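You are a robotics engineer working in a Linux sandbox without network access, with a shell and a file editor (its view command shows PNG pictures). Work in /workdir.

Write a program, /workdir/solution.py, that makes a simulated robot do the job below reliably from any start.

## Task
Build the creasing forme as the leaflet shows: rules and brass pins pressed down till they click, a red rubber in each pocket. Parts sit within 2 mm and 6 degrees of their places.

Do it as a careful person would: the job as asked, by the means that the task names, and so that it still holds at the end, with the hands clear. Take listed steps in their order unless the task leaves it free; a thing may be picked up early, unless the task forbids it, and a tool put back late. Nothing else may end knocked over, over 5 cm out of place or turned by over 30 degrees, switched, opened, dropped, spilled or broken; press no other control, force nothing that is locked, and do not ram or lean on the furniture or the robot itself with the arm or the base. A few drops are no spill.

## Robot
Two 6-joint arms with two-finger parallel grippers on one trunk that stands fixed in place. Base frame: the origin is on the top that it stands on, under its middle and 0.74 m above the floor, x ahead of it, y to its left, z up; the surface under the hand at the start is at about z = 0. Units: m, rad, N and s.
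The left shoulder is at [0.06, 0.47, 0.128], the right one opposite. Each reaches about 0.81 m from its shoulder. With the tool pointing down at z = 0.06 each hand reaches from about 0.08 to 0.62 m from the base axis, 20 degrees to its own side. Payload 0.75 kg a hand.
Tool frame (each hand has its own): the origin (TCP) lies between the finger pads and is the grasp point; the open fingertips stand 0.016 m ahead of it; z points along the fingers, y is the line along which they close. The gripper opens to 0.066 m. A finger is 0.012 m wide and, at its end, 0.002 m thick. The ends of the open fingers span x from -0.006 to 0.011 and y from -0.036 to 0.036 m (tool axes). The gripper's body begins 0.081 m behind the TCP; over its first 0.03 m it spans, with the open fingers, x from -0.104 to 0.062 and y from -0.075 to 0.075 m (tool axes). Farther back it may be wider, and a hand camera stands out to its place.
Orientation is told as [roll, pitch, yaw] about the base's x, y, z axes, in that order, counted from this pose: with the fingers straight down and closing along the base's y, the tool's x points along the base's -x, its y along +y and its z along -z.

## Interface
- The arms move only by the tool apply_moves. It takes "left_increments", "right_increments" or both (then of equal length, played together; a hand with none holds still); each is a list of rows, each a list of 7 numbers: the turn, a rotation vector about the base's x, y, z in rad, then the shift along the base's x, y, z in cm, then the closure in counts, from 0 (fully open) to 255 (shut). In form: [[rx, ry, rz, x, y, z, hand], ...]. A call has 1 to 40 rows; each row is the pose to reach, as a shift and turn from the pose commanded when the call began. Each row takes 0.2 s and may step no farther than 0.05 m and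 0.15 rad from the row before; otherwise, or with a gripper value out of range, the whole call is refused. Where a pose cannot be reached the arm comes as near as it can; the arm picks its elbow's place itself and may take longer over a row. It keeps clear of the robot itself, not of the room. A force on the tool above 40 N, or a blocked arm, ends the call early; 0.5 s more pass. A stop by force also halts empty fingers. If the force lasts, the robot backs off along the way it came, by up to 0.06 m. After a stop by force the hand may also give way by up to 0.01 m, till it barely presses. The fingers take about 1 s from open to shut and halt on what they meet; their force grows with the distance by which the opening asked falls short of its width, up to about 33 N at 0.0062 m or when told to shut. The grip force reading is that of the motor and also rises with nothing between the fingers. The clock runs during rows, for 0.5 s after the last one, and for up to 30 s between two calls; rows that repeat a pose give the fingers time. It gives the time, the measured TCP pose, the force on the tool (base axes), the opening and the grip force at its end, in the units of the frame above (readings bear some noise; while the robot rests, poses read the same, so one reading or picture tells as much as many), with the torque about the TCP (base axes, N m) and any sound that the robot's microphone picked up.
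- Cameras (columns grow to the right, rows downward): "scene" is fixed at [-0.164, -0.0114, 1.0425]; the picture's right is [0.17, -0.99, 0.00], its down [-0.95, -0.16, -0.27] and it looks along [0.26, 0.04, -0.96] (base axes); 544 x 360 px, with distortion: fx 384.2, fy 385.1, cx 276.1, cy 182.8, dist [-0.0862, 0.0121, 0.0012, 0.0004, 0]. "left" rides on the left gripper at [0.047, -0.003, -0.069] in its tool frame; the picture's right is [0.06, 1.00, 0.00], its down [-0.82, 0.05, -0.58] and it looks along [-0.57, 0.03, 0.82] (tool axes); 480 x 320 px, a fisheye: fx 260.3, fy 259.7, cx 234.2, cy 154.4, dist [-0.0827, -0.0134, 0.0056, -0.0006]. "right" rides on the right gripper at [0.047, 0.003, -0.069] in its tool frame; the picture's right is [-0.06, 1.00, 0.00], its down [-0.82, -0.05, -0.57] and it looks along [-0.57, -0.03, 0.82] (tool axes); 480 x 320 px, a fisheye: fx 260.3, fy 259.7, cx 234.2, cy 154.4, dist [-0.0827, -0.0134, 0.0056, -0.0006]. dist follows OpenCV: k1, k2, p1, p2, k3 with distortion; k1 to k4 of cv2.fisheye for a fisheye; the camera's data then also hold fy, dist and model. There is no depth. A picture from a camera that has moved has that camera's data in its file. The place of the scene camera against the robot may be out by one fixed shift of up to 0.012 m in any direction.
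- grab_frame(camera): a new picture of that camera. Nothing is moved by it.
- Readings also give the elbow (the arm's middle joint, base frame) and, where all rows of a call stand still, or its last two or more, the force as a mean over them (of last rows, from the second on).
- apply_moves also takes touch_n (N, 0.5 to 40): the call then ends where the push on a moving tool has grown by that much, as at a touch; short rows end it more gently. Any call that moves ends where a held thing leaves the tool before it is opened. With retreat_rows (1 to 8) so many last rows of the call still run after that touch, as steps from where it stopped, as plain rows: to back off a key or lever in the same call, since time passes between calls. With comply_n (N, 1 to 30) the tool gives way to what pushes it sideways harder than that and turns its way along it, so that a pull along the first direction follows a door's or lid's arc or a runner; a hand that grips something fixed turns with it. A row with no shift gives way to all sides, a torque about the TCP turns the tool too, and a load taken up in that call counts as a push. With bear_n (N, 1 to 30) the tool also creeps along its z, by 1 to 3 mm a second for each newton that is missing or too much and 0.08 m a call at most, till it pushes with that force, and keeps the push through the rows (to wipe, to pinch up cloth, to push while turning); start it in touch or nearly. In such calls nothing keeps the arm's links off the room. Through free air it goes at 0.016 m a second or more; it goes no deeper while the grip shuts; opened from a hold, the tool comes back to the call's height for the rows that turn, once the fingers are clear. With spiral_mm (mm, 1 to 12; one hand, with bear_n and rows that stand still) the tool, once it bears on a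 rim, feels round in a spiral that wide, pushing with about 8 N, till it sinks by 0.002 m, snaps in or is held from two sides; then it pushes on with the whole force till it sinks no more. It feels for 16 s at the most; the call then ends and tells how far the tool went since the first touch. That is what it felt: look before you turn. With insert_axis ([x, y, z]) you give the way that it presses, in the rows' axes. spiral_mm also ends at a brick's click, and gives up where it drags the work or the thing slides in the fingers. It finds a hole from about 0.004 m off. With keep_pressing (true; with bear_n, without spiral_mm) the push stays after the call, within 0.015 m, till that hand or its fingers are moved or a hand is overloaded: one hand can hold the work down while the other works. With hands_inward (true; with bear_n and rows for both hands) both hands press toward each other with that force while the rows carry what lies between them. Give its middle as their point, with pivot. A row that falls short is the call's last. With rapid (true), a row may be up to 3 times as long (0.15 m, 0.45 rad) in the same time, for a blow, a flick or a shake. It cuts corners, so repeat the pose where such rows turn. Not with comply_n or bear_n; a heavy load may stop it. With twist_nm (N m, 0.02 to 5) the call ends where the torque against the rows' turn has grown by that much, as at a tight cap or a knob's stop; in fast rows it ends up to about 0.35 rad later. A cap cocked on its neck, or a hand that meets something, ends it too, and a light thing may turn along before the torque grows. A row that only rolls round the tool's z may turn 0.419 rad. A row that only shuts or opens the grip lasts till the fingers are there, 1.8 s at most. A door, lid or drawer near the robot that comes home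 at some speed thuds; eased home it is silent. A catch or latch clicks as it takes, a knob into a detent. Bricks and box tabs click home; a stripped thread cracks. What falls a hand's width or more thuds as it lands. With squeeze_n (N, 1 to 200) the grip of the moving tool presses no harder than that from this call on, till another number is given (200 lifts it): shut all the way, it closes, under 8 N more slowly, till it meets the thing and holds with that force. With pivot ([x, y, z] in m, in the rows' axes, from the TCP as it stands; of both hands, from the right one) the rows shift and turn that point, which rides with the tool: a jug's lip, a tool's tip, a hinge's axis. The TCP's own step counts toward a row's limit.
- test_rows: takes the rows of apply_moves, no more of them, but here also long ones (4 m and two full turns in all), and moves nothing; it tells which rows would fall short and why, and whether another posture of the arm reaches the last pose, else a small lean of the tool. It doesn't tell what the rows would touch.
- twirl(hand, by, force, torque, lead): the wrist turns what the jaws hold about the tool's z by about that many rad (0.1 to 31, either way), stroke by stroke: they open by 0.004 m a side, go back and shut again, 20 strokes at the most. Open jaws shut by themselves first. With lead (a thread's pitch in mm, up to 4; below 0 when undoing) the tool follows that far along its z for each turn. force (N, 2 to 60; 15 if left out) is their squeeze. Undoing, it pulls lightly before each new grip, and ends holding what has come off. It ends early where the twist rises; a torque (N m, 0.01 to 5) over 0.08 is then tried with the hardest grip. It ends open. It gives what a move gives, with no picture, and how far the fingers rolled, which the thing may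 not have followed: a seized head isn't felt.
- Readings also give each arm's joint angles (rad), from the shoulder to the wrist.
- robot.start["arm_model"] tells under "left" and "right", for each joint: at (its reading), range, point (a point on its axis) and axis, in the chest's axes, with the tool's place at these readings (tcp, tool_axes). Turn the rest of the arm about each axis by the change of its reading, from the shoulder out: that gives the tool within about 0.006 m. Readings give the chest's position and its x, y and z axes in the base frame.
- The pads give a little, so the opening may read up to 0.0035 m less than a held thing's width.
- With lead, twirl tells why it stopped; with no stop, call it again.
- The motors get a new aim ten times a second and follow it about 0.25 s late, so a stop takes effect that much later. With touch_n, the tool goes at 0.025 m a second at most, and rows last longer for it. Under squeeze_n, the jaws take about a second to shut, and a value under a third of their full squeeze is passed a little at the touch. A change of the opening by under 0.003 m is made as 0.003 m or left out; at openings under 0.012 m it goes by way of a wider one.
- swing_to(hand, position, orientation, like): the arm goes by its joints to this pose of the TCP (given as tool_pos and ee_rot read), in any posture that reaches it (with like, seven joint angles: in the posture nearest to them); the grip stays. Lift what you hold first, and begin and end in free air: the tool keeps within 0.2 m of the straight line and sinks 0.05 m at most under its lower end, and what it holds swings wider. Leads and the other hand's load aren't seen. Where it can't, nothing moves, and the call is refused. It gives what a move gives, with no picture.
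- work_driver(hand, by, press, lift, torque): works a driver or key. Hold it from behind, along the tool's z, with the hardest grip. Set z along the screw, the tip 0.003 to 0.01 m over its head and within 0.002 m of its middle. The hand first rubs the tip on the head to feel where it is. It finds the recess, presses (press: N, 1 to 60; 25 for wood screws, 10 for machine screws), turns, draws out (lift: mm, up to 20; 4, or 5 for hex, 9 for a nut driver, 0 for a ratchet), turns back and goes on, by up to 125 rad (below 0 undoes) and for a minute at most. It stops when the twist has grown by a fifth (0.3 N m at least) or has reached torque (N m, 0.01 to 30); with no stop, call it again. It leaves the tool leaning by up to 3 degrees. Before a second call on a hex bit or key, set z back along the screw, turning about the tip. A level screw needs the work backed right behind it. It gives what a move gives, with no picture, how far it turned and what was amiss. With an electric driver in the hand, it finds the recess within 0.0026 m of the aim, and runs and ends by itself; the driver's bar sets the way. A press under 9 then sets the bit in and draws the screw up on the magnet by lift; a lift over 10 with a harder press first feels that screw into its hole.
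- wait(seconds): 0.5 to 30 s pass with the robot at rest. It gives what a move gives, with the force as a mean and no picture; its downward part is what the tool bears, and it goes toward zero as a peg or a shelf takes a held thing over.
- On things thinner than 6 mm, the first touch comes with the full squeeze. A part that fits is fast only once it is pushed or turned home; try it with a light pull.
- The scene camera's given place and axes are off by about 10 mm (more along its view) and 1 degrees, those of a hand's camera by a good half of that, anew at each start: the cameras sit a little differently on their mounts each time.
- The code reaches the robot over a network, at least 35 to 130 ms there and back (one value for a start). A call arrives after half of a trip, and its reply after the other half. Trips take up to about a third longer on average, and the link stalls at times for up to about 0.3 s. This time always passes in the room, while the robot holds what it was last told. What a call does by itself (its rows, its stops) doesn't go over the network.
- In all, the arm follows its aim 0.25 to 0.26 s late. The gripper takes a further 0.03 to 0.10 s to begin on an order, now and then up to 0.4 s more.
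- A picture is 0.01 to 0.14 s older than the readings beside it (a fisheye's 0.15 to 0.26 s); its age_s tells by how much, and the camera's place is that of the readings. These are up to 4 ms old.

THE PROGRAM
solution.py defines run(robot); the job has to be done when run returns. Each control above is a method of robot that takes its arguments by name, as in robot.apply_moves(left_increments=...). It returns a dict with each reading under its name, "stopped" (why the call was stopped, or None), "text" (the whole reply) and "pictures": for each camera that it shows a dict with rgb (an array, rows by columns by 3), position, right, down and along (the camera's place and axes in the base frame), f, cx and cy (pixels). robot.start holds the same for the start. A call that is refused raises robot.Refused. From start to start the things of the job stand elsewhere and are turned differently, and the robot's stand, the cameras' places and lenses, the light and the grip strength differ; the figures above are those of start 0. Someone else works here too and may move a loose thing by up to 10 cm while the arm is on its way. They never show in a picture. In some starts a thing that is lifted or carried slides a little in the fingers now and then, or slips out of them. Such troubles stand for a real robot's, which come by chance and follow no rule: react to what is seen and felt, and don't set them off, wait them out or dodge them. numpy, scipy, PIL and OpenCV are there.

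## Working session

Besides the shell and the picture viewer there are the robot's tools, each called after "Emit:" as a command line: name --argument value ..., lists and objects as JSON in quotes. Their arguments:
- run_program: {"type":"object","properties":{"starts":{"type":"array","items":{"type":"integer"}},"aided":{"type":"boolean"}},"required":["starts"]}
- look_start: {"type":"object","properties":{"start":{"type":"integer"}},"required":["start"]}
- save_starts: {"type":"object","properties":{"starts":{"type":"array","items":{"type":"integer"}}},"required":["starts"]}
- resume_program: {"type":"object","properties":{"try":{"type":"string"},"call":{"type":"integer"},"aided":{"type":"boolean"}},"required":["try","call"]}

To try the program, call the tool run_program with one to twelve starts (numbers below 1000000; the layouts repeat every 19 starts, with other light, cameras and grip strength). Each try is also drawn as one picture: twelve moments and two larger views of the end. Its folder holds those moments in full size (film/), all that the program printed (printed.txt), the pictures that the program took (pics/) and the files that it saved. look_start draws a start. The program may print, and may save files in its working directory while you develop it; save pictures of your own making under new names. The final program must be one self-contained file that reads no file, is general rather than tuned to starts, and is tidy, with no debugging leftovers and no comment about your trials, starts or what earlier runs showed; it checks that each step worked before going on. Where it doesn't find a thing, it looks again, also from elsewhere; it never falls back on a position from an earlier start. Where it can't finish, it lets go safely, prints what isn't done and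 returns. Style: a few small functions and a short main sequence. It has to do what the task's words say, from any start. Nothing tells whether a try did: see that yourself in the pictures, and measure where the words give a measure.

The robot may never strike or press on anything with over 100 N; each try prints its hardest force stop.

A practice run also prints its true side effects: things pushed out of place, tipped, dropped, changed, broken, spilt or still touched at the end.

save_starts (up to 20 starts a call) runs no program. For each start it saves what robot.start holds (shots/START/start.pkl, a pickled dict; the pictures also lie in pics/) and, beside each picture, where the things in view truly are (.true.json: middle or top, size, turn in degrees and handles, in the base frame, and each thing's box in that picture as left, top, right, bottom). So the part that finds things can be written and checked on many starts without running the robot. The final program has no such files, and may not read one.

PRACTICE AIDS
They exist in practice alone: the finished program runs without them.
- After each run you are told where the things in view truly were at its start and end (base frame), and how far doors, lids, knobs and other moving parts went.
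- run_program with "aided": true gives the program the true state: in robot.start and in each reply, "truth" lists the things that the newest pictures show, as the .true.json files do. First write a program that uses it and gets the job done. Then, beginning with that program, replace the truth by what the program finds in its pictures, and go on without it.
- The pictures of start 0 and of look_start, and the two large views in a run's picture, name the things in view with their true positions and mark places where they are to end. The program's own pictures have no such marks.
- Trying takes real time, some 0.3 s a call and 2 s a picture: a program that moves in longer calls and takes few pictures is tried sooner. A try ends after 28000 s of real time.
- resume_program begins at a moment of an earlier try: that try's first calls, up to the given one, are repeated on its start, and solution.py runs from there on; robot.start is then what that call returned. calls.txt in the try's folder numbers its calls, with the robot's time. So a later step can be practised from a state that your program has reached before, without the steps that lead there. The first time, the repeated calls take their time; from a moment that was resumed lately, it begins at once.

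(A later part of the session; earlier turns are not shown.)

```bash
cd /workdir; cat src/50_work.py src/60_main.py
```

```text
# ---------------------------------------------------------------- choosing arm and grip

HOVER = 45 * MM
Move = namedtuple('Move', 'cost arm grip source seat turn target target_turn')


def tips_at(depth, lean, yaw=0.0):
    """The tool's pose in a part's frame, its lowest fingertip corner that far below the part's top."""
    return at(z=5.5 * MM * abs(np.sin(lean)) - depth, yaw=yaw) @ pose((0, -lean, 0)) @ DOWN @ at(z=-FINGERTIP)


def strain(arm, forme, T):
    """How awkward it is to work at a tool pose: near the end of the reach, near the robot or the leaflet, or tried in vain."""
    joints = arm.solve(at(z=HOVER) @ T)
    if joints is None or joints[2] < STRETCHED or arm.solve(T, joints) is None:
        return np.inf
    hand = apply(inv(forme.place_for(arm)) @ T, HAND)
    leaflet = max(0, (hand[:, 1] - 0.5 * hand[:, 2] - 0.13 - np.maximum(abs(hand[:, 0]) - 0.2, 0)).max())
    failures = sum((abs(gap(T, other)) < doubt_of(7, 15)).all() for other in arm.failed_at)
    return (8 * max(0, 1.05 - joints[2]) + (joints[5] / 2.4) ** 6 + 2 * joints[3] ** 2
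            + leaflet / (10 * MM) + arm.crowding(T) / (4 * MM) + 3 * failures)


def best_turn(arm, forme, board, seat, grip):
    """The cost and the turn of the easiest way round to hold a part in its seat."""
    top = board.place_for(arm) @ seat.top
    turns = arm.heading(top[:3, 3]) - yaw_of(top) + np.array([0, -40, 40, -80, 80]) * DEG if seat.kind is PIN else (0, np.pi)
    return min((strain(arm, forme, top @ at(yaw=turn) @ grip) + 0.01 * k, turn) for k, turn in enumerate(turns))


def best_move(arms, forme, source, seats, target):
    """The easiest way for one arm to bring a part from one of these seats to a seat of the forme."""
    best = Move(np.inf, *[None] * 7)
    for lean in (0, 10, -10, 20, -20, 28, -28, 35, -35):
        for arm, across in product(arms, (0, 90) if target.kind is RUBBER else (0,)):
            grip = tips_at(target.kind.grip_depth + abs(lean) / 20 * MM, lean * DEG, across * DEG)
            extra = abs(lean) / 10 + across / 60
            cost, target_turn = best_turn(arm, forme, forme, target, grip) if extra < best.cost else (np.inf, 0)
            for seat in seats if cost + extra < best.cost else ():
                more, turn = best_turn(arm, forme, source, seat, grip)
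                if cost + extra + more < best.cost:
                    best = Move(cost + extra + more, arm, grip, source, seat, turn, target, target_turn)
    return best


def plan(arms, forme, source, kind):
    """The hardest empty seat, and the first move toward it: straight there, or into another empty seat on the way."""
    seats = [seat for seat in source.seats_for(kind) if seat.full]
    direct = {target: best_move(arms, forme, source, seats, target) for target in forme.seats_for(kind) if not target.full}
    goal = max(direct, key=lambda target: direct[target].cost)
    routes = [[direct[goal]]]
    if direct[goal].cost > 5:
        routes += [[first, best_move(arms, forme, forme, [stop], goal)] for stop, first in direct.items() if stop is not goal]
    return goal, min(routes, key=lambda route: sum(move.cost + 1 for move in route))[0]


# ---------------------------------------------------------------- handling a part

def width_in(grip, kind):
    return abs(grip[:3, 1]) @ kind.size


def approach(arm, board, where, heights):
    """Steps down to a tool pose given in the board's frame, correcting by sight, till it is there."""
    for count, height in enumerate(heights + heights[-1:] * 2, 1):
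        arm.go(board.pose[arm] @ at(z=height * MM) @ where)
        sight(arm, board)
        miss = gap(at(z=height * MM) @ where, inv(board.pose[arm]) @ arm.tool)
        if count >= len(heights) and np.linalg.norm(miss[3:] * [1, 1, 0.7]) < 1.4 * MM:
            break
    return miss


def holds(arm):
    width = arm.load and width_in(inv(arm.held), arm.load)
    return bool(width) and max(width - 5 * MM, 0.6 * MM) < arm.opening < width + 1.5 * MM


def close_on(arm, kind, top, grip):
    """Shuts the fingers on the part whose top is at this pose."""
    off = gap(inv(grip), inv(arm.tool) @ top)
    arm.open_to(0)
    arm.play([], squeeze_n=kind.squeeze)
    arm.load, arm.held = kind, moved(inv(grip), off * [0, 1, 0, 1, 0, 1])
    say('  closed', kind.name, show(off), 'opening', arm.opening)
    if not holds(arm):
        raise Trouble(f'the {kind.name} was not gripped')


def let_go(arm, play=7 * MM):
    arm.open_to(width_in(inv(arm.held), arm.load) + play)
    arm.load = arm.held = None
    arm.play([])


def pick(arm, board, seat, turn, grip):
    top = seat.top @ at(yaw=turn)
    arm.open_to(width_in(grip, seat.kind) + (7 if board.fixed else 14) * MM)
    arm.travel(board.place_for(arm) @ at(z=HOVER) @ top @ grip)
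    sight(arm, board, wide=True)
    approach(arm, board, top @ grip, (20, 7, 0))
    seat.full = False
    close_on(arm, seat.kind, board.pose[arm] @ top, grip)


def draw_out(arm, rubber):
    """Draws a rubber that stands too near the arm's base out to a free place, the hand leaning away from the base."""
    pic, start = arm.look(), rubber.pose[arm][:3, 3]
    green, lanes = colours(pic)[1], []
    for turn in np.array([0, 20, -20, 40, -40, 55, -55]) * DEG:
        lane = at(*start[:2], 0, arm.heading(start) + turn)
        floor = apply(inv(pic.pose) @ lane, np.array([[x, y, 0] for x in range(30, 115, 6) for y in range(-30, 31, 6)]) * MM)
        lanes.append((pic.sample(green, pic.pixels(floor)).mean() - 0.02 * abs(turn), apply(lane, [75 * MM, 0, start[2]])))
    free, end = max(lanes, key=lambda lane: lane[0])
    say('draw out', start * 1000, end * 1000, [round(float(l[0]), 2) for l in lanes])
    if free < 0.93:
        raise Trouble('there is no room beside a rubber')
    first, last = (at(*point, arm.heading(point)) @ tips_at(11 * MM, -30 * DEG) for point in (start, end))
    arm.open_to(46 * MM)
    arm.travel(first @ at(z=-60 * MM))
    sight(arm, rubber, wide=True)
    first = at(*rubber.pose[arm][:3, 3] - start) @ first
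    out = (arm.forward(arm.command(arm.solve(first)))[:3, 3] - arm.shoulder) * [1, 1, 0]
    first[:3, 3] += unit(out) * max(0, 0.124 - np.linalg.norm(out))
    say('  radius', np.linalg.norm(out))
    arm.go(first, step=12 * MM)
    arm.open_to(0)
    arm.play([], squeeze_n=12)
    say('  opening', arm.opening, truth_near(arm))
    arm.follow([at(z=5 * MM) @ moved(first, gap(first, last) * share) for share in np.linspace(0, 1, 6)] + [last])
    arm.open_to(46 * MM)
    arm.play([])
    arm.rise(HOVER)
    return at(*end)


def check_hold(arm, pic):
    """Finds from a picture how far the part has slid sideways in the fingers. A rule shows it where its grey top ends."""
    kind, guess = arm.load, inv(arm.camera) @ arm.held
    if kind in RULES:
        _, green, blue = np.moveaxis(cv2.GaussianBlur(np.float32(pic.rgb), (0, 0), 0.6) + 10, -1, 0)
        slides = np.arange(-10, 10, 0.1) * MM
        probes = np.array([[end * (kind.size[0] / 2 + beyond * MM), y * MM, 0]
                           for end in (1, -1) for beyond in (0.6, -0.6) for y in (-0.5, 0, 0.5)])
        pixels = pic.pixels(apply(guess, probes + np.outer(slides, [1, 0, 0])[:, None]))
        tint = pic.sample((green - blue) / (green + blue), pixels, np.nan).reshape(-1, 2, 2, 3).mean(3)
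        step = np.nansum(tint[..., 0] - tint[..., 1], 1) * np.exp(-0.5 * (slides / (8 * MM)) ** 2)
        slid = at(x=slides[step.argmax()] * (step.max() > 0.025))
        say('  hold', round(step.max(), 3), round(slid[0, 3] * 1000, 1), truth_near(arm))
    else:
        spread = np.maximum((1 - abs(arm.held[1, :3])) * (2, 2, 0), 0.02)
        slid = inv(guess) @ fit_outline(pic, kind, guess, doubt_of(0.01, spread), (10, 5, 3, 2)).pose
        say('  hold', show(gap(at(), slid))[3:], truth_near(arm))
    note(what='hold', fit=dict(pose=guess @ slid, hits=np.ones(1)), camera=arm.camera, held=arm.held, load=kind.name)
    arm.held = arm.held @ slid


def foot_of(arm, mouth):
    """The pose of the held part's underside, seen from a seat's mouth."""
    return inv(mouth) @ arm.tool @ arm.held @ at(z=-arm.load.size[2])


def tool_for(arm, foot):
    return foot @ at(z=arm.load.size[2]) @ inv(arm.held)


def tamp(arm, forme, beside):
    """Presses the lightly held part flat on the board, which levels it in the fingers and shows how deep it sits in them."""
    approach(arm, forme, tool_for(arm, beside), (9,))
    spot = forme.pose[arm] @ beside
    targets = [tool_for(arm, spot @ at(z=height * MM)) for height in (5, 2, 0, -1, -1.5)]
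    arm.follow(targets, np.linspace([0, 0, 0], [0, 0, -4], 5), spot[:3, 3], squeeze_n=20)
    arm.play([], squeeze_n=arm.load.squeeze)
    sight(arm, forme)
    foot = gap(at(), foot_of(arm, forme.pose[arm] @ beside))
    say('  tamp', show(foot), truth_near(arm))
    height, swing = arm.load.size[2], abs(arm.held[1, :3])
    arm.held = arm.held @ at(z=-height) @ pose(-foot[:3] * swing, (0, 0, -foot[5])) @ at(z=height)


def regrip(arm, forme, grip):
    """Lets the tamped part stand free between the fingers, and takes it anew."""
    kind, top = arm.load, inv(forme.pose[arm]) @ arm.tool @ arm.held
    top = at(*top[:2, 3], kind.size[2], yaw_of(top))
    arm.follow([arm.tool], rest=0)
    let_go(arm, 5 * MM)
    arm.settle()
    approach(arm, forme, top @ grip, (0,))
    close_on(arm, kind, forme.pose[arm] @ top, grip)


# A part goes in corner first: the corner is swept against the seat's side and then its end, and the part is set upright.
# Each stage leads to a row in so many steps. Its second half is repeated if the corner then stands too high or too deep.
#                       shift (mm)       share of tilt  push (N)         steps  highest
#                       along across up  roll pitch     along across up
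RULE_ENTRY = np.array([[-3.0, -1.7, 2.0, 1, 1, 0.0, 0.0, 0.0, 0, 0.0],
                       [-3.0, -1.7, -1.0, 1, 1, 0.0, 0.0, -0.7, 2, 0.3],
                       [-3.0, 0.5, -1.7, 1, 1, 0.0, 0.8, -1.1, 4, -0.6],
                       [-3.0, 0.0, -2.8, 0, 1, 0.0, 0.0, -0.4, 5, -1.8],
                       [1.5, 0.0, -3.2, 0, 1, 1.3, 0.0, -0.3, 3, -1.8],
                       [1.2, 0.0, -4.2, 0, 0, 1.0, 0.0, -0.9, 4, -1.5]])
BLOCK_ENTRY = np.array([[-2.0, -2.0, 2.0, 1, 1, 0.0, 0.0, 0.0, 0, 0.0],
                        [-2.0, -2.0, -1.8, 1, 1, 0.0, 0.0, -0.3, 3, -0.7],
                        [0.7, 0.7, -2.8, 1, 1, 0.4, 0.4, -0.7, 3, -1.4],
                        [0.3, 0.3, -3.2, 0, 0, 0.2, 0.2, -1.5, 4, -1.2]])
DEEPEST = -4.8


def tilted(arm, mouth, way, step):
    """The tool pose for a step of an entry. The columns of way point along, across and up, toward the leading corner."""
    corner = way @ (arm.load.size * [0.5, 0.5, 0])
    roll, pitch = np.cross([0, 0, 1], way.T[1::-1]) * (arm.load.tilt * step[3:5])[:, None]
    return tool_for(arm, mouth @ pose(pitch, corner + way @ step[:3] * MM) @ pose(roll) @ at(*-corner))


def ways_in(arm, frame):
    """The ways within reach to lead the held part into the mouth at this pose, those toward the shoulder first."""
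    if arm.load is PIN:
        ways = [at(yaw=arm.heading(frame[:3, 3]) - yaw_of(frame))[:3, :3] * [0, side, 1] for side in (1, -1)]
    else:
        inward = np.where((arm.shoulder - frame[:3, 3]) @ frame[:3, :2] > 0, 1, -1)
        ways = [np.diag([*inward * signs, 1]) for signs in ((1, 1), (1, -1), (-1, 1), (-1, -1))]
    found = []
    for way in ways:
        T = tilted(arm, frame, way, RULE_ENTRY[0])
        joints = arm.solve(at(z=12 * MM) @ T, arm.want)
        if joints is not None and joints[2] > min(0.8, arm.want[2] - 0.1):
            found.append((arm.crowding(T) // (6 * MM), len(found), way))
    if not found:
        raise Trouble(f'the {arm.load.name} cannot be tilted at its seat')
    return [way for _, _, way in sorted(found)]


def enter(arm, forme, mouth, attempt):
    """Leads the held part into the mouth of its seat; at every other attempt, by another corner."""
    ways, stages = ways_in(arm, forme.pose[arm] @ mouth), RULE_ENTRY if arm.load in RULES else BLOCK_ENTRY
    way = ways[attempt % 2 * (attempt // 2 + 1) % len(ways)]
    corner, lower = way @ (arm.load.size * [0.5, 0.5, 0]), 0
    miss = approach(arm, forme, tilted(arm, mouth, way, stages[0]), (12, 6, 1))
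    say('  enter', attempt, len(ways), np.diag(way)[:2], 'q2 %.2f' % arm.joints[2], 'miss', show(miss)[3:])
    for start, end in zip(stages, stages[1:]):
        steps, rolled, upright = np.linspace(start, end, int(end[8]) + 1)[1:], end[3] == 1, not end[4]
        for steps in (steps, steps[len(steps) // 2:]):
            frame = forme.pose[arm] @ mouth
            targets = [at(z=-lower * MM) @ tilted(arm, frame, way, step) for step in steps]
            arm.follow(targets, steps[:, 5:8] @ (frame[:3, :3] @ way).T, apply(frame, corner),
                       dead=(0.03 * rolled, 0.012 if upright else 0.03))
            sight(arm, forme)
            along, across, up = (apply(foot_of(arm, forme.pose[arm] @ mouth), corner) - corner) @ way / MM
            say('    stage', np.array([along, across, up]), 'low %.1f' % lower, truth_near(arm))
            if max(along, across) > 3.5:
                raise Trouble('the corner slid over the seat')
            if DEEPEST < up < end[9] or upright:
                break
            lower = np.clip(lower + up - np.clip(up, DEEPEST + 1, end[9] - 0.7), -2.5, 2.5)
        if up > end[9] and not rolled:
            raise Trouble('the corner does not sink into the seat')


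def press(arm, forme, where, point, limits):
    """Presses down toward a tool pose in small steps, no harder than needed or than the limits for the way and its end,
    till something clicks. Gives the height that was left. The pose and the point pressed are in the forme's frame."""
    force, least = 1.5, np.inf
    while True:
        target = forme.pose[arm] @ where
        high = gap(target, arm.tool)[5]
        stuck, least = least - high < 0.7 * MM, min(least, high)
        down = int(least < 3.5 * MM)
        force = 1.4 * force + 1 if stuck else max(force, down * min(5.5, limits[1]))
        say('      push %.1f high %.1f' % (force, high * 1000), arm.reply[arm.side + '_ft_force'], arm.heard, truth_near(arm))
        if arm.clicked or force > limits[down] or high < -4 * MM:
            break
        arm.want = arm.turned = arm.joints
        arm.follow([at(z=max(high - 2.5 * MM, -0.5 * MM)) @ target], [[0, 0, -force]], apply(forme.pose[arm], point))
        if high > 7 * MM:
            sight(arm, forme)
    say('  pushed %.1f left %.1f' % (force, least * 1000), arm.heard, truth_near(arm))
    arm.follow([arm.tool], rest=0)
    return least


def make_ready(arm, forme, beside, grip, anew):
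    """Brings the held part over the board, and makes sure of how it sits in the fingers."""
    arm.travel(forme.pose[arm] @ tool_for(arm, beside @ at(z=35 * MM)))
    sight(arm, forme, wide=True)
    if not holds(arm):
        raise Trouble(f'the {arm.load.name} is no longer held')
    tamp(arm, forme, beside)
    off = gap(grip @ at(z=FINGERTIP), inv(arm.held) @ at(z=FINGERTIP))
    say('  off', show(off))
    if anew or np.linalg.norm(off[:3]) > 9 * DEG or not -3.5 * MM < off[5] < 2.5 * MM:
        regrip(arm, forme, grip)
    arm.rise(22 * MM)
    arm.go(forme.pose[arm] @ tool_for(arm, beside @ at(z=22 * MM)))
    check_hold(arm, sight(arm, forme))


def insert(arm, forme, mouth, attempt, to_stay):
    """Leads the held part into a seat and pushes it down; a rule or pin that binds on the way will slide on once let go."""
    enter(arm, forme, mouth, attempt)
    depth = arm.load.size[2] - arm.load.proud
    limits, enough = ((4, 4), 1.4 * MM) if arm.load is RUBBER else ((6, 18 * to_stay), depth - 2.5 * MM)
    if press(arm, forme, tool_for(arm, mouth @ at(z=-depth)), mouth[:3, 3], limits) > enough:
        raise Trouble(f'the {arm.load.name} does not go down')


def place(arm, forme, seat, turn, grip):
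    """Tries a few times to put the held part in a seat of the forme; tells whether that worked."""
    arm.heard = ''
    for attempt in range(6):
        try:
            arm.rise(30 * MM if attempt else 55 * MM)
            make_ready(arm, forme, seat.beside @ at(yaw=turn), grip, attempt == 3)
            insert(arm, forme, seat.pose @ at(yaw=turn), attempt, seat.goal is seat)
        except Trouble as trouble:
            say('  failed', trouble)
            if not arm.clicked:
                if holds(arm):
                    continue
                raise
        let_go(arm)
        seat.full, seat.fast = True, arm.clicked or seat.kind is RUBBER and seat.goal is seat
        arm.rise(HOVER)
        say('  placed', attempt, arm.heard, truth_near(arm, (forme.pose[arm] @ seat.pose)[:3, 3]))
        return True
    return False


def press_home(arms, forme, seat, along):
    """Presses a part down with the shut fingertips, so far along it from its middle; tells whether it stands in its seat."""
    top = seat.top @ at(x=along * seat.kind.size[0])
    options = [(lean / 10 + 2 * np.cos(turn * DEG) ** 2, arm, top @ tips_at(0, lean * DEG, turn * DEG) @ at(x=-5 * MM * (lean > 0)))
               for arm in arms for lean in (0, 12, 24, 35) for turn in range(0, 360, 30)]
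    _, arm, where = min(options, key=lambda o: o[0] + strain(o[1], forme, forme.pose[o[1]] @ o[2]))
    arm.open_to(3 * MM)
    arm.travel(forme.pose[arm] @ at(z=35 * MM) @ where)
    arm.heard = ''
    sight(arm, forme, wide=True)
    approach(arm, forme, where, (13,))
    say('  home', along, arm.side)
    try:
        return abs(press(arm, forme, where, top[:3, 3], (10, 30))) < 3.5 * MM
    finally:
        seat.fast = arm.clicked
        arm.rise(HOVER)


# ---------------------------------------------------------------- the job

def find_forme(arms, forme):
    def confirm(arm, rough):
        calibrate(arm, forme, rough)
        calibrate(arm.other, forme, rough)

    search(arms, forme.name, lambda pic: spot_boards(pic, forme.size), confirm)


def find_rubber(arms):
    def confirm(arm, rough):
        rubber = survey_rubber(arm, rough)
        if np.linalg.norm((rubber.pose[arm][:3, 3] - arm.shoulder)[:2]) < 0.148:
            rubber = survey_rubber(arm, draw_out(arm, rubber))
        return rubber

    return search(arms, RUBBER.name, spot_rubbers, confirm)


def find_rack(arms, forme, racks, kind):
    """The rack that the next part of this kind comes from. If it seems to have none left, it is looked over once more."""
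    rack = next(rack for rack in racks if rack.seats_for(kind))

    def confirm(arm, rough):
        if survey(arm, racks, rough) is not rack:
            raise Trouble('that is the other rack')
        if not any(seat.full for seat in rack.seats_for(kind)):
            pic = arm.look()
            for seat in rack.seats_for(kind):
                seat.full = (filled(pic, inv(pic.pose) @ rack.pose[arm], seat) or 0) > 0.4

    if not rack.pose or not any(seat.full for seat in rack.seats_for(kind)):
        rack.pose.clear()
        search(arms, rack.name, lambda pic: spot_boards(pic, rack.size, [board for board in [forme] + racks if board.pose]), confirm)
    return rack


def fetch(move):
    """Picks the part of a move. If that fails, the pose is avoided from then on, and a loose source is looked for anew."""
    try:
        pick(move.arm, move.source, move.seat, move.turn, move.grip)
    except Trouble:
        move.arm.failed_at.append(move.source.place_for(move.arm) @ move.seat.top @ at(yaw=move.turn) @ move.grip)
        if not move.source.fixed:
            move.source.pose.clear()
        raise


def deliver(forme, move, goal):
    """Puts the held part in the seat of its move or, failing that, in an easier one, from where it can be taken on."""
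    arm, grip = move.arm, move.grip
    empty = [(*best_turn(arm, forme, forme, seat, grip), seat) for seat in forme.seats_for(goal.kind) if not seat.full]
    others = sorted((way for way in empty if way[0] < 5 and way[2] is not move.target), key=lambda way: way[0])
    for _, turn, seat in ([(0, move.target_turn, move.target)] + others[:1]) * 2:
        seat.goal = goal
        if place(arm, forme, seat, turn, grip):
            return
        say('  GAVE UP at', seat.pose[:2, 3] * 1000)
        arm.failed_at.append(forme.pose[arm] @ seat.top @ at(yaw=turn) @ grip)
    arm.rise(30 * MM)
    tamp(arm, forme, seat.beside @ at(yaw=turn))
    raise Trouble(f'the {goal.kind.name} does not go in')


def carry(forme, move, goal):
    """Brings a part one seat farther. One that leaves the fingers over a seat is next felt for in that seat."""
    if move.arm is None:
        raise Trouble(f'no {goal.kind.name} can be brought to its place')
    say(move.seat.kind.name, [(move.arm.side, round(float(move.cost), 1), round(np.degrees(np.arccos(-move.grip[2, 2]))), move.target.pose[:2, 3] * 1000)], goal is move.target, move.arm.reply.get('clock'))
    fetch(move)
    try:
        deliver(forme, move, goal)
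    except Trouble:
        say('LOST?', move.arm.opening, move.arm.heard, truth_lost(move.arm, move.seat.kind))
        for board in (forme, move.source):
            for seat in board.seats_for(goal.kind):
                seat.full |= np.linalg.norm(gap(board.pose[move.arm] @ seat.top, move.arm.tool)[3:5]) < 18 * MM
        raise


def make_fast(arms, forme, seat):
    """Presses on a rule or pin that has not clicked: on its middle, and if it stands well there, on its ends."""
    for along in {RUBBER: (), PIN: (0,)}.get(seat.kind, (0, 0.35, -0.35)):
        with suppress(Trouble):
            if not press_home(arms, forme, seat, along):
                break
        if seat.fast:
            break


def next_step(arms, forme, racks, kind):
    """Sees to a part that stands loose in the forme, or else brings the next one."""
    seat = next((seat for seat in forme.seats_for(kind) if seat.full and not seat.fast), None)
    if seat is None:
        goal, move = plan(arms, forme, find_rubber(arms) if kind is RUBBER else find_rack(arms, forme, racks, kind), kind)
        return carry(forme, move, goal)
    goal = seat if seat.goal.full else seat.goal
    if goal is seat:
        make_fast(arms, forme, seat)
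    if not seat.fast:
        carry(forme, best_move(arms, forme, forme, [seat], goal), goal)


def clear_away(arms):
    """Lets go of what the hands hold, and takes them off the work."""
    for arm in arms:
        for _ in range(3):
            with suppress(Trouble):
                if arm.load:
                    let_go(arm)
                if not arm.parked:
                    arm.rise(HOVER)
                    arm.park()


def fit_all(arms, forme, racks, kind):
    for _ in range(18):
        if all(seat.fast for seat in forme.seats_for(kind)):
            return
        checkpoint(arms, [forme] + racks)
        try:
            next_step(arms, forme, racks, kind)
        except Trouble as trouble:
            pass
            say('TROUBLE', trouble)
            clear_away(arms)


def run(robot):
    robot = spy(robot)
    if 'STATE' in globals():
        arms, forme, racks = restore(robot)[:3]
    else:
        arms = [Arm(robot, side) for side in ('left', 'right')]
        arms[0].other, arms[1].other = arms[::-1]
        forme, racks = make_boards()
        find_forme(arms, forme)
    for kind in RULES + [RUBBER, PIN]:
        fit_all(arms, forme, racks, kind)
    clear_away(arms)
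    say('END', [seat.kind.name for seat in forme.seats if not seat.fast], final_truth(arms))
```

```bash
cd /workdir; cat src/30_arm.py src/40_find.py
```

```text
# ---------------------------------------------------------------- an arm

JOINTS = [0, 1, 3, 4, 5, 6]
STIFFNESS = np.array([43, 265, 227, 10, 37, 10])
SLACK = np.array([0.3, 2.5, 0.5, 0.3, 0.3, 0.3]) / 1000
FULL_OPENING = 66 * MM
STRETCHED = 0.55


def detour(points, centre, room):
    """Bends a line of points so that it keeps this much room round an upright obstacle, as far as its ends allow."""
    out = (points - centre) * [1, 1, 0]
    distance, along = np.linalg.norm(out, axis=1), np.linalg.norm(points - points[0], axis=1)
    wanted = np.minimum(room, np.minimum(distance[0] + along, distance[-1] + along[::-1]))
    return points + unit(out) * np.maximum(wanted - distance, 0)[:, None]


class Arm:
    """Moves one arm and sees with its camera. Poses are true ones: the readings, corrected by what the camera saw."""

    def __init__(self, robot, side):
        model, chest = robot.start['arm_model'][side], np.array(robot.start['chest position'])
        self.robot, self.side, self.other, self.parked = robot, side, None, False
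        self.grip, self.load, self.held, self.heard, self.failed_at = 0, None, None, '', []
        self.home, self.range = np.array(model['at'])[JOINTS], np.array(model['range'])[JOINTS]
        self.axes, self.points = unit(np.array(model['axis'])[JOINTS]), np.array(model['point'])[JOINTS] + chest
        self.home_tool = from_axes(model['tool_axes'], model['tcp'] + chest)
        self.shoulder = self.points[1]
        self.offsets, self.way = np.zeros(6), np.zeros(6)
        self.read(robot.start)
        self.settle()
        self.camera = inv(self.forward(self.joints)) @ Picture(robot.start['pictures'][side]).pose

    def read(self, reply):
        self.reply = reply
        self.joints = np.array(reply[self.side + '_joint angles'])[JOINTS]
        self.opening = reply[self.side + '_opening']
        self.heard += str(reply.get('heard', ''))

    @property
    def clicked(self):
        return self.heard.rfind('snap') > self.heard.rfind('pop')

    def forward(self, joints, jacobian=False):
        T, axes, points = np.eye(4), [], []
        turns = Rotation.from_rotvec(self.axes * (joints - self.home)[:, None]).as_matrix()
        for axis, point, turn in zip(self.axes, self.points, turns):
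            axes.append(T[:3, :3] @ axis)
            points.append(apply(T, point))
            T[:3, 3] += T[:3, :3] @ (point - turn @ point)
            T[:3, :3] = T[:3, :3] @ turn
        T = T @ self.home_tool
        return (T, np.hstack([axes, np.cross(axes, T[:3, 3] - points)]).T) if jacobian else T

    @property
    def tool(self):
        return self.forward(self.joints + self.offsets)

    def heading(self, point):
        """The yaw at which the hand's camera looks away from the shoulder."""
        return np.arctan2(*(point[:2] - self.shoulder[:2])[::-1])

    def solve(self, target, seed=None):
        """The joint readings that truly put the tool at the target, elbow up; None if there are none."""
        if seed is None:
            bearing = self.heading(target[:3, 3])
            roll = (yaw_of(target @ DOWN) - bearing + np.pi) % (2 * np.pi) - np.pi
            waist = self.home[0] + self.axes[0, 2] * (bearing - self.heading(self.points[4]))
            seed = np.array([waist, 0.3, 1.6, 0, 1.2, np.sign(self.axes[5, 2]) * roll])
        joints = seed + self.offsets
        for _ in range(20):
            T, J = self.forward(joints, True)
            error = gap(T, target)
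            if abs(error).max() < 1e-5:
                joints = joints - self.offsets
                return joints if (abs(joints - self.range.mean(1)) < np.diff(self.range)[:, 0] / 2 - 0.04).all() else None
            step = np.linalg.solve(J.T @ J + 1e-6 * np.eye(6), J.T @ error)
            joints = joints + step / max(1, abs(step).max() / 0.4)
        return None

    def crowding(self, T):
        """By how much the hand, at this tool pose, is too near its arm's base or the camera pole."""
        low, high, middle, front = apply(T, np.array([[0, 0, -55], [0, 0, -200], [0, 0, -90], [-100, 0, -95]]) * MM)[:, :2]
        base = min(np.linalg.norm(point - self.shoulder[:2]) for point in (low, high))
        behind_pole = 0.112 - middle[0] if middle[1] * self.shoulder[1] < 0 else 0
        return max(0, 0.175 - base, 0.11 - np.linalg.norm(middle), 0.05 - np.linalg.norm(front), behind_pole)

    def command(self, joints, wrench=np.zeros(6)):
        """The aim that brings the soft joints to these angles against sag and friction, and exerts a wrench there."""
        T, J = self.forward(joints + self.offsets, True)
        reach = np.linalg.norm((T[:3, 3] - self.shoulder)[:2])
        sag = np.array([0, 3 - 60 * reach, -7, 0, 0, 0]) / 1000
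        play = np.array([2, 8 + 25 * reach, 5.8, 2.2, 2.7, 3.5]) / 1000
        return joints + sag + self.way * play + J.T @ wrench / STIFFNESS

    def settle(self):
        """In free air: takes the place that the arm has reached as the one it was sent to."""
        self.want, self.turned, self.aim = self.joints, self.joints, self.command(self.joints)

    def play(self, path, wrenches=None, rest=2, **options):
        """Leads the joints through a list of angles and lets them come to rest."""
        aims = [self.aim]
        for joints, wrench in zip(path, wrenches or np.zeros((len(path), 6))):
            before = self.way[1]
            self.turned = np.where(self.way * (joints - self.turned) > 0, joints, self.turned)
            self.way = np.where(abs(joints - self.turned) > SLACK, np.sign(joints - self.turned), self.way)
            if self.way[1] != before:
                aims.append(self.command(self.want, wrench))
            self.want = joints
            aims.append(self.command(joints, wrench))
        poses = [self.forward(self.aim)]
        for a, b in zip(aims, aims[1:]):
            step = gap(self.forward(a), self.forward(b))
            count = 1 + int(max(np.linalg.norm(step[:3]) / 0.145, np.linalg.norm(step[3:]) / 0.048))
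            poses += [self.forward(q) for q in np.linspace(a, b, count + 1)[1:]]
        poses, self.aim = poses + poses[-1:] * rest, aims[-1]
        for first in range(0, len(poses) - 1, 40):
            rows = [[*(gap(poses[first], T) * [1, 1, 1, 100, 100, 100]).tolist(), self.grip] for T in poses[first + 1:first + 41]]
            self.read(self.robot.apply_moves(**{self.side + '_increments': rows}, **options))
            if brief(self): say('    *', self.reply['clock'], brief(self))
            if self.reply['stopped'] or 'out of reach' in self.reply['text']:
                self.way = np.zeros(6)
                self.settle()
                raise Trouble(self.reply['stopped'] or 'the arm fell short')

    def follow(self, targets, forces=None, point=None, dead=(0, 0.012), **options):
        """Leads the tool through poses, pushing with these forces at a point. The shoulder, which sticks the most, is not
        turned for a step within its dead band, onward and back: the tool leans a little about the point instead."""
        path, wrenches = [self.want], []
        for target, force in zip(targets, np.zeros((len(targets), 3)) if forces is None else forces):
            joints, lever = self.solve(target, path[-1]), np.zeros(3) if point is None else point - target[:3, 3]
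            if joints is None:
                raise Trouble('a pose is out of reach')
            back = path[-1][1] - joints[1]
            if -dead[0] < back * self.way[1] < dead[1] and self.way[1]:
                J = self.forward(joints + self.offsets, True)[1]
                lean = np.linalg.solve(J, np.r_[J[:3, 1], np.cross(lever, J[:3, 1])])
                joints = joints + lean * back / lean[1]
            path.append(joints)
            wrenches.append(np.r_[np.cross(lever, force), force])
        self.play(path[1:], wrenches, **options)

    def go(self, target, step=35 * MM, **options):
        """Goes on a straight line to a pose in free air."""
        start = self.forward(self.want + self.offsets)
        way = gap(start, target)
        count = 1 + int(max(np.linalg.norm(way[:3]) / 0.13, np.linalg.norm(way[3:]) / step))
        self.follow([moved(start, way * (k + 1) / count) for k in range(count)], **options)
        self.settle()

    def travel(self, target, parking=False):
        """Goes to a pose above the work, whichever way round the wrist has to turn, once the other arm is away."""
        goal, self.parked = self.solve(target), False
        if goal is None:
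            raise Trouble('a pose is out of reach')
        if not parking:
            self.other.park()
        start = self.forward(self.want + self.offsets)[:3, 3]
        count = 1 + int(max(np.linalg.norm(target[:3, 3] - start) / (42 * MM), np.linalg.norm(gap(self.tool, target)[:3]) / 0.13,
                            abs(goal - self.want)[5] / 0.2))
        path, points = [], detour(detour(np.linspace(start, target[:3, 3], count + 1), self.shoulder, 0.21), np.zeros(3), 0.16)
        for joints, point in zip(np.linspace(self.want, goal, count + 1)[1:], points[1:]):
            T = self.forward(joints + self.offsets)
            T[:3, 3] = point
            straight = self.solve(T, joints)
            path.append(joints if straight is None else straight)
        self.play(path)
        self.settle()

    def rise(self, height):
        """Goes straight up, at first slowly, from where the tool is."""
        start = self.tool
        self.settle()
        self.follow([at(z=z) @ start for z in (2 * MM, 6 * MM, 11 * MM, 17 * MM, height)], rest=0)
        self.settle()

    def park(self):
        if not self.parked:
            point = self.shoulder + [0.25, 0, 0.11]
            self.travel(at(*point) @ DOWN, parking=True)
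            self.parked = True

    def open_to(self, width):
        """Sets the opening for the moves to come."""
        self.grip = int(round(255 * (1 - width / FULL_OPENING)))

    def look(self, masked=True):
        reply = self.robot.grab_frame(camera=self.side)
        self.heard += str(reply.get('heard', ''))
        pic = Picture(reply['pictures'][self.side])
        rows, columns = np.indices(pic.free.shape)
        pic.free[np.hypot(columns - pic.centre[0], rows - pic.centre[1]) > 0.88 * pic.focal[0]] = 0
        for side in (1, -1) * masked:
            pic.hide(pic.pixels(apply(inv(self.camera), finger_outline(self.opening, side))), 3)
        pic.pose = self.tool @ self.camera
        return pic


# ---------------------------------------------------------------- finding things

CELL = 3 * MM
GRID = np.stack(np.meshgrid(np.arange(-0.15, 0.75, CELL), np.arange(-0.6, 0.6, CELL), 0), -1)[:, :, 0]
WIDE, NEAR = (16, 12, 8, 5, 3, 2), (8, 5, 3, 2)


def colours(pic):
    r, g, b = np.moveaxis(cv2.GaussianBlur(pic.rgb, (0, 0), 0.7).astype(np.float32) + 4, -1, 0)
    wood = (r > 1.06 * g) & (r < 1.6 * g) & (r > 1.25 * b) & (r > 70) & (b > 0.3 * r)
    green = (g > 1.06 * r) & (g > 1.04 * b)
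    red = (r > 1.7 * g) & (r > 1.7 * b) & (r > 50)
    return [(mask & (pic.free > 0)).astype(np.float32) for mask in (wood, green, red)]


def spot_boards(pic, size, avoid=()):
    """Rough poses, best first, of wooden rectangles of this size on the green top."""
    pixels = pic.pixels(apply(inv(pic.pose) @ at(z=BOARD_TOP), GRID))
    wood, green = (pic.sample(mask, pixels) for mask in colours(pic)[:2])
    half = int(np.hypot(*size) / 2 / CELL) + 8
    u, v = np.meshgrid(*[np.arange(-half, half + 1) * CELL] * 2)
    yaws, scores = np.arange(0, 90 if size[0] == size[1] else 180, 3) * DEG, []
    for a in yaws:
        out = np.maximum(abs(u * np.cos(a) + v * np.sin(a)) - size[0] / 2, abs(v * np.cos(a) - u * np.sin(a)) - size[1] / 2)
        body, rim, ring = (m / m.sum() for m in (out < 0, (out < 0) & (out > -15 * MM), (out > 3 * MM) & (out < 20 * MM)))
        scores.append(cv2.filter2D(wood, -1, (body + rim) / 2 - ring, borderType=cv2.BORDER_CONSTANT)
                      - cv2.filter2D(green, -1, (body + rim) / 2, borderType=cv2.BORDER_CONSTANT))
    scores, found = np.array(scores), []
    for board in avoid:
        inside = abs(apply(inv(board.place_for(None)), GRID)[..., :2]) < board.size / 2 + 40 * MM
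        scores[:, inside.all(-1)] = -1
    while len(found) < 3 and scores.max() > 0.25:
        a, i, j = np.unravel_index(scores.argmax(), scores.shape)
        found.append(at(*GRID[i, j, :2], BOARD_TOP, yaws[a]))
        scores[:, np.linalg.norm(GRID - GRID[i, j], axis=-1) < 0.12] = -1
    return found


def spot_rubbers(pic):
    """Rough poses of red things of a rubber's size that stand on the green top."""
    _, green, red = colours(pic)
    count, labels, stats, centres = cv2.connectedComponentsWithStats(np.uint8(red))
    found = []
    for k in range(1, count):
        point = pic.ground(centres[k], RUBBER.size[2] / 2)
        area = stats[k, cv2.CC_STAT_AREA] * (np.linalg.norm(point - pic.pose[:3, 3]) / pic.focal[0]) ** 2
        ring = circle(at(*point[:2]), 35 * MM)[:, 0]
        if 200 < area / MM ** 2 < 1300 and pic.sample(green, pic.pixels(apply(inv(pic.pose), ring))).mean() > 0.3:
            found.append(at(*point[:2], RUBBER.size[2]))
    return found


def filled(pic, T, seat):
    """How much of a seat's part shows, by its colour, where its top belongs; None if that is out of view."""
    length, width, _ = seat.kind.size
    probes = np.array([[[x, y, 0] for y in (-1 * MM, 0, 1 * MM, -width - 5 * MM, width + 5 * MM)] for x in np.linspace(-0.4, 0.4, 9) * length])
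    pixels = pic.pixels(apply(T @ seat.top, probes))
    r, g, b = (pic.sample(channel, pixels) + 4 for channel in np.moveaxis(np.float32(pic.rgb), -1, 0))
    tint = (r - b) / (r + b)
    if seat.kind is RUBBER:
        match = r[:, 1] > 1.6 * g[:, 1]
    elif seat.kind is PIN:
        match = (tint[:, :3].max(1) > tint[:, 3:].min(1) + 0.12) & (r[:, 1] > 0.3 * r[:, 3:].max(1))
    else:
        match = (tint[:, :3].min(1) < 0.6 * tint[:, 3:].max(1)) & (r[:, :3].min(1) > 0.3 * r[:, 3:].min(1))
    in_view = pic.sample(pic.free, pixels[:, 1]) > 0
    return match[in_view].mean() if in_view.sum() > 2 else None


def agreement(pic, T, board):
    """How well the picture bears out which seats of a board are full."""
    shown = [(filled(pic, T, seat), seat.full) for seat in board.seats]
    return np.mean([0.5] + [share if full else 1 - share for share, full in shown if share is not None])


def most_hits(fits):
    return max(fits, key=lambda fit: fit.hits.sum())


def nearby(T, step):
    return [at(x * step, y * step) @ T for x, y in ((0, 0), (1, 1), (1, -1), (-1, 1), (-1, -1))]


def viewpoint(arm, point, distance, turn=0.0, slant=22 * DEG):
    """A reachable tool pose from which the camera sees the point at this slant to the fingers' direction."""
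    back = at(*distance * np.array([np.sin(slant), 0, -np.cos(slant)]) - arm.camera[:3, 3])
    views = {lean: at(*point, arm.heading(point)) @ pose((0, -lean * DEG, 0)) @ at(yaw=turn) @ DOWN @ back for lean in range(-45, 41, 5)}
    for lean in sorted(views, key=lambda lean: abs(lean + 10) + 5 * arm.crowding(views[lean]) / MM):
        joints = arm.solve(views[lean])
        if joints is not None and joints[2] > STRETCHED:
            return views[lean]
    raise Trouble('no view of a thing is within reach')


def nearest_arm(arms, T):
    return min(arms, key=lambda arm: np.linalg.norm(arm.shoulder - T[:3, 3]))


def look_around(arms):
    """Pictures of the top: the scene camera's, then the hands' from several places."""
    for arm in arms:
        arm.park()
    yield Picture(arms[0].robot.grab_frame(camera='scene')['pictures']['scene'])
    for spots in (((75, 0.28), (35, 0.3)), ((60, 0.5), (25, 0.52), (-5, 0.45), (0, 0.22))):
        for arm in arms:
            arm.open_to(FULL_OPENING)
            for bearing, reach in spots:
                turned = at(*arm.shoulder[:2], 0, -np.sign(arm.shoulder[1]) * bearing * DEG)
                arm.travel(viewpoint(arm, apply(turned, [reach, 0, 0]), 0.32))
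                yield arm.look()


def search(arms, name, spot, confirm):
    """Looks around until a closer look confirms something spotted."""
    for pic in look_around(arms):
        for rough in spot(pic):
            try:
                return confirm(nearest_arm(arms, rough), rough)
            except Trouble as trouble:
                say('   not', name, trouble)
    raise Trouble(f'the {name} was not found')


def levelled(T):
    return at(*T[:2, 3], BOARD_TOP, yaw_of(T))


def identify(pic, boards, rough):
    """The board that fits the picture best near a rough place, and its fit."""
    size = boards[0].size
    spots = [T for T in spot_boards(pic, size) if np.linalg.norm(gap(T, rough)[3:]) < 0.15]
    turns = np.arange(0, 360, 90 if size[0] == size[1] else 180) * DEG
    guesses = [inv(pic.pose) @ T @ at(yaw=turn) for spot in spots[:1] + [rough] for T in nearby(spot, 9 * MM) for turn in turns]
    fits = [(board, board.fit(pic, guess, doubt_of(5, 30), WIDE)) for board in boards for guess in guesses]
    return max(fits, key=lambda pair: pair[1].hits.sum() * agreement(pic, pair[1].pose, pair[0]))


def survey(arm, boards, rough, least=0.45):
    """Looks at a place from above; gives which of the boards lies there, having found its pose."""
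    arm.open_to(FULL_OPENING)
    arm.travel(viewpoint(arm, rough[:3, 3], 0.27, slant=26 * DEG))
    pic = arm.look()
    board, fit = identify(pic, boards, rough)
    if fit.share < least:
        rough = levelled(pic.pose @ fit.pose)
        pic.pose = rough @ inv(fit.pose)
        board, fit = identify(pic, boards, rough)
    say('survey', board.name, fit.hits.sum(), '%.2f %.2f' % (fit.share, agreement(pic, fit.pose, board)), show(gap(at(), arm.tool @ arm.camera @ fit.pose)))
    if fit.share < least or agreement(pic, fit.pose, board) < 0.6:
        raise Trouble(f'the {board.name} is not where it seemed to be')
    board.pose[arm] = arm.tool @ arm.camera @ fit.pose
    return board


def survey_rubber(arm, rough):
    arm.open_to(40 * MM)
    arm.travel(viewpoint(arm, rough[:3, 3], 0.21))
    pic, rubber = arm.look(), LooseRubber()
    for spot in sorted(spot_rubbers(pic), key=lambda T: np.linalg.norm(gap(T, rough)[3:])):
        fit = most_hits(rubber.fit(pic, inv(pic.pose) @ spot @ at(yaw=yaw), doubt_of(3, 6), NEAR) for yaw in np.arange(0, 180, 20) * DEG)
        say('rubber', fit.hits.sum(), round(fit.share, 2), show(gap(at(), pic.pose @ fit.pose)))
        if fit.share > 0.55:
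            rubber.pose[arm] = pic.pose @ fit.pose
            return rubber
    raise Trouble('no rubber is where one seemed to be')


def sight(arm, board, wide=False):
    """Brings the arm's idea of a board's pose up to date from one picture."""
    pic, guess = arm.look(), board.place_for(arm)
    free = pic.free.copy()
    if arm.load:
        pic.hide(cv2.convexHull(np.float32(pic.pixels(apply(inv(arm.camera) @ arm.held, arm.load.corners)))), 2)
    fit = board.fit(pic, inv(pic.pose) @ guess, doubt_of(1, 3), NEAR)
    if wide and fit.share < 0.8:
        other = most_hits(board.fit(pic, inv(pic.pose) @ T, doubt_of(2, 15), WIDE) for T in nearby(guess, 8 * MM))
        fit = other if other.hits.sum() > 1.15 * fit.hits.sum() else fit
    note(what='sight', pic=pic.pose, fit=fit, board=board.name, camera=arm.camera, full=[s.full for s in board.seats], held=arm.held, load=arm.load and arm.load.name)
    say('      sight', board.name, fit.hits.sum(), '%.2f' % fit.share, show(gap(arm.tool, guess @ inv(fit.pose) @ inv(arm.camera))))
    seen = fit.share > 0.45 or fit.hits.sum() > 45 and not wide
    if not seen and not board.fixed and (wide or fit.seen > 60):
        raise Trouble(f'the {board.name} was not seen')
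    board.pose[arm], pic.free, pic.share = pic.pose @ fit.pose if seen else guess, free, fit.share
    return pic


def find_camera(arm):
    """Finds the camera's place on the gripper from how it sees the fingers."""
    pic, model = arm.look(masked=False), finger_model(arm.opening)
    guesses = [at(x * MM, y * MM, z * MM) @ inv(arm.camera) for x, y in product(range(-10, 11, 5), repeat=2) for z in (-7, 0, 7)]
    fit = most_hits(fit_pose(pic, pic.light, T, model, doubt_of(0.6, 8), WIDE) for T in guesses)
    say('fingers', fit.hits.sum(), fit.share, show(gap(arm.camera, inv(fit.pose))))
    if fit.share < 0.78:
        raise Trouble('the fingers were not seen')
    arm.camera = inv(fit.pose)


def find_offsets(arm, forme, views):
    """Finds the joints' offsets with which all views, each joint angles and a pose seen, show one level forme."""
    def misses(v):
        errors = [gap(arm.forward(q + v[:6]), at(v[6], v[7], BOARD_TOP, v[8]) @ inv(T) @ inv(arm.camera)) for q, T in views]
        return np.r_[(errors / doubt_of(0.2, 1)).ravel(), v[:6] / (3 * DEG)]

    start = forme.pose[arm]
    best = least_squares(misses, np.r_[arm.offsets, start[:2, 3], yaw_of(start)], loss='soft_l1').x
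    say('offsets', np.degrees(best[:6]), best[6:8] * 1000, np.degrees(best[8]), abs(misses(best)[:-6].reshape(-1, 6)).max(0))
    arm.offsets, forme.pose[arm] = best[:6], at(best[6], best[7], BOARD_TOP, best[8])


def calibrate(arm, forme, rough):
    """Gets to know an arm and its camera from several views of the forme."""
    survey(arm, [forme], rough, 0.8)
    views = [(arm.joints, inv(arm.tool @ arm.camera) @ forme.pose[arm])]
    arm.open_to(40 * MM)
    for count, (turn, distance, shift) in enumerate(((0, 0.18, 0.03), (-50, 0.2, 0.06), (50, 0.2, 0.06), (0, 0.2, 0.12))):
        find_offsets(arm, forme, views)
        middle = forme.pose[arm][:3, 3]
        arm.go(viewpoint(arm, middle + shift * unit(arm.shoulder - middle) * [1, 1, 0], distance, turn * DEG, 10 * DEG))
        if not count:
            find_camera(arm)
            find_offsets(arm, forme, views)
        if sight(arm, forme, wide=True).share > 0.8:
            views.append((arm.joints, inv(arm.tool @ arm.camera) @ forme.pose[arm]))
    if len(views) < 4:
        raise Trouble('the forme was not seen well')
    find_offsets(arm, forme, views)
```

```bash
cd /workdir; cat dev/o.sh; cat dev/mk.sh; cat dev/ent.py; cat dev/harness.py; ls; ls tries 2>/dev/null | tail -12
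```

```text
#!/bin/bash
# o.sh RUN [cols]
for d in /workdir/runs/$1*; do echo "== $d"; grep -v '^      ' $d/out.txt | grep -v -e '^checkpoint' -e 'heard: snap$' | cut -c1-${2:-170}; done
#!/bin/bash
cd /workdir; cat src/*.py dev/harness.py "$@" > solution.py; python3 -c "import ast;ast.parse(open('solution.py').read())"
import sys,glob,re,collections
rows=[]
for f in sorted(glob.glob(f'/workdir/runs/{sys.argv[1]}*/out.txt')):
    st=f.split('start')[1].split('/')[0]; cur=None; kind=None
    for l in open(f):
        m=re.match(r"(long rule|medium rule|short rule|rubber|brass pin) \[\('(\w+)', ([\d.]+), (\d+), array\(\[(.*?)\]\)\)(.*)\]",l)
        if m: kind=m[1]; plan=l; info=(m[2][0],m[4],re.sub(r'\s+','',m[5]),'relay' if m[6] else ''); cur=None
        if l.startswith('  tamp'): tamp=l
        if l.startswith('  enter'):
            cur=dict(st=st,kind=kind,info=info,att=int(l.split()[1]),l=l.strip(),stages=[],res='?'); rows.append(cur)
        if l.startswith('    stage'): cur['stages'].append(','.join('%.1f'%float(x) for x in l.split(']')[0].split('[')[1].split())+' t'+(re.search(r' t(\d+) ',l) or [0,'?'])[1])
        if l.startswith('  failed') and cur and cur['res']=='?': cur['res']='slid' if 'slid' in l else 'nosink' if 'sink' in l else 'nopush' if 'go down' in l else 'other'
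        if l.startswith('  placed') and cur: cur['res']='OK'
C=collections.defaultdict(collections.Counter)
for r in rows: C[r['kind'],'first' if r['att']==0 else 'even' if r['att']%2==0 else 'odd'][r['res']]+=1
if len(sys.argv)<3:
  for k in sorted(C): print(k,dict(C[k]))
else:
    for r in rows:
        if re.search(sys.argv[2],f"{r['kind']} a{r['att']} {r['res']} s{r['st']} "): print(r['st'],r['kind'][:3],*r['info'],r['res'],re.sub(r'\s+',' ',r['l'][6:].split('miss')[0]),'|','|'.join(r['stages']))


import pickle as _pk, time as _tm
_OUT = open('out.txt', 'w')
def say(*a):
    with np.printoptions(precision=2, suppress=True, linewidth=220): print(*a, file=_OUT, flush=True)
def show(v): return np.r_[np.degrees(v[:3]), np.array(v[3:]) * 1000]
class Spy:
    def __init__(s, robot):
        s._r = robot; s.start = robot.start; s.Refused = robot.Refused; s.f = open('calls.pkl', 'wb'); s.n = 0
        _pk.dump(('start', {}, robot.start), s.f)
    def __getattr__(s, name):
        def call(**kw):
            r = getattr(s._r, name)(**kw); s.n += 1; _pk.dump((name, kw, r), s.f); s.f.flush(); return r
        return call
def note(**kw):
    kw = {k: (dict(v._asdict()) if hasattr(v, '_asdict') else v) for k, v in kw.items()}
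    _pk.dump(('note', kw, None), SPY[0].f); SPY[0].f.flush()
SPY = []
def spy(robot):
    SPY.append(Spy(robot)); return SPY[0]

def checkpoint(arms, boards, **more):
    st = dict(n=SPY[0].n + BASE[0], arms=[{k: v for k, v in a.__dict__.items() if k not in ('robot', 'reply', 'other', 'load')} | dict(load=a.load and a.load.name) for a in arms],
              boards=[dict(pose={a.side: T for a, T in b.pose.items()}, full=[s.full for s in b.seats], fast=[s.fast for s in b.seats]) for b in boards], more=more)
    note(what='checkpoint', state=st); say('checkpoint', st['n'])
BASE = [0]
def restore(robot):
    import base64
    st = _pk.loads(base64.b64decode(STATE)); BASE[0] = st['n']
    arms = []
    for d in st['arms']:
        a = Arm.__new__(Arm); a.failed_at = []; a.turned = d['want']; a.__dict__.update(d); a.robot = robot; a.reply = {}; arms.append(a)
        a.load = {k.name: k for k in RULES + [PIN, RUBBER]}.get(d['load'])
    arms[0].other, arms[1].other = arms[1], arms[0]
    forme, racks = make_boards()
    for b, d in zip([forme] + racks, st['boards']):
        b.pose = {a: d['pose'][a.side] for a in arms if a.side in d['pose']}
        for s, f, g in zip(b.seats, d['full'], d.get('fast', d['full'])): s.full = f; s.fast = g and b.fixed
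    return arms, forme, racks, st['more']
def truth_near(arm, p=None):
    T = [t for t in arm.reply.get('truth', []) if 'holder' not in t['name']]
    if not T: return ''
    p = arm.tool[:3, 3] - [0, 0, .02] if p is None else p
    t = min(T, key=lambda t: np.linalg.norm(t['centre'] - p))
    if np.linalg.norm(t['centre'] - p) > .03: return '-'
    return '%s %s y%d t%d %s dz%.1f' % (t['name'][:6], t['centre'], t['yaw'], t['tilt'], t['foot_top_z'], 1000 * (arm.tool[2, 3] - t['centre'][2]))
def brief(arm):
    return ' | '.join(l for l in arm.reply['text'].split('\n') if not l.startswith(('left_', 'right_', 'chest', 'left joints', 'right joints', 'truth', 'clock', 'stops so far', 'head pan')))
def truth_all(arm, kind):
    return [(t['centre'], t['yaw'], t['tilt'], t['foot_top_z']) for t in arm.reply.get('truth', []) if kind.name.split()[0] in t['name'] and 'holder' not in t['name']]
def final_truth(arms):
    T = arms[0].robot.grab_frame(camera='scene').get('truth', [])
    return ' '.join('%s:%d/%d' % (t['name'][:2], t['foot_top_z'][1] * 1000, t['tilt']) for t in T if 'holder' not in t['name'])
def truth_lost(arm, kind):
    arm.robot.wait(seconds=0.5)
    T = arm.robot.grab_frame(camera=arm.side).get('truth', [])
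    return arm.tool[:3, 3], [(t['centre'], t['yaw'], t['tilt'], t['foot_top_z']) for t in T if kind.name.split()[0] in t['name'] and 'holder' not in t['name']]
dev
pics
runs
shots
solution.py
src
src_v1
src_v2
src_v3
start0
v
```

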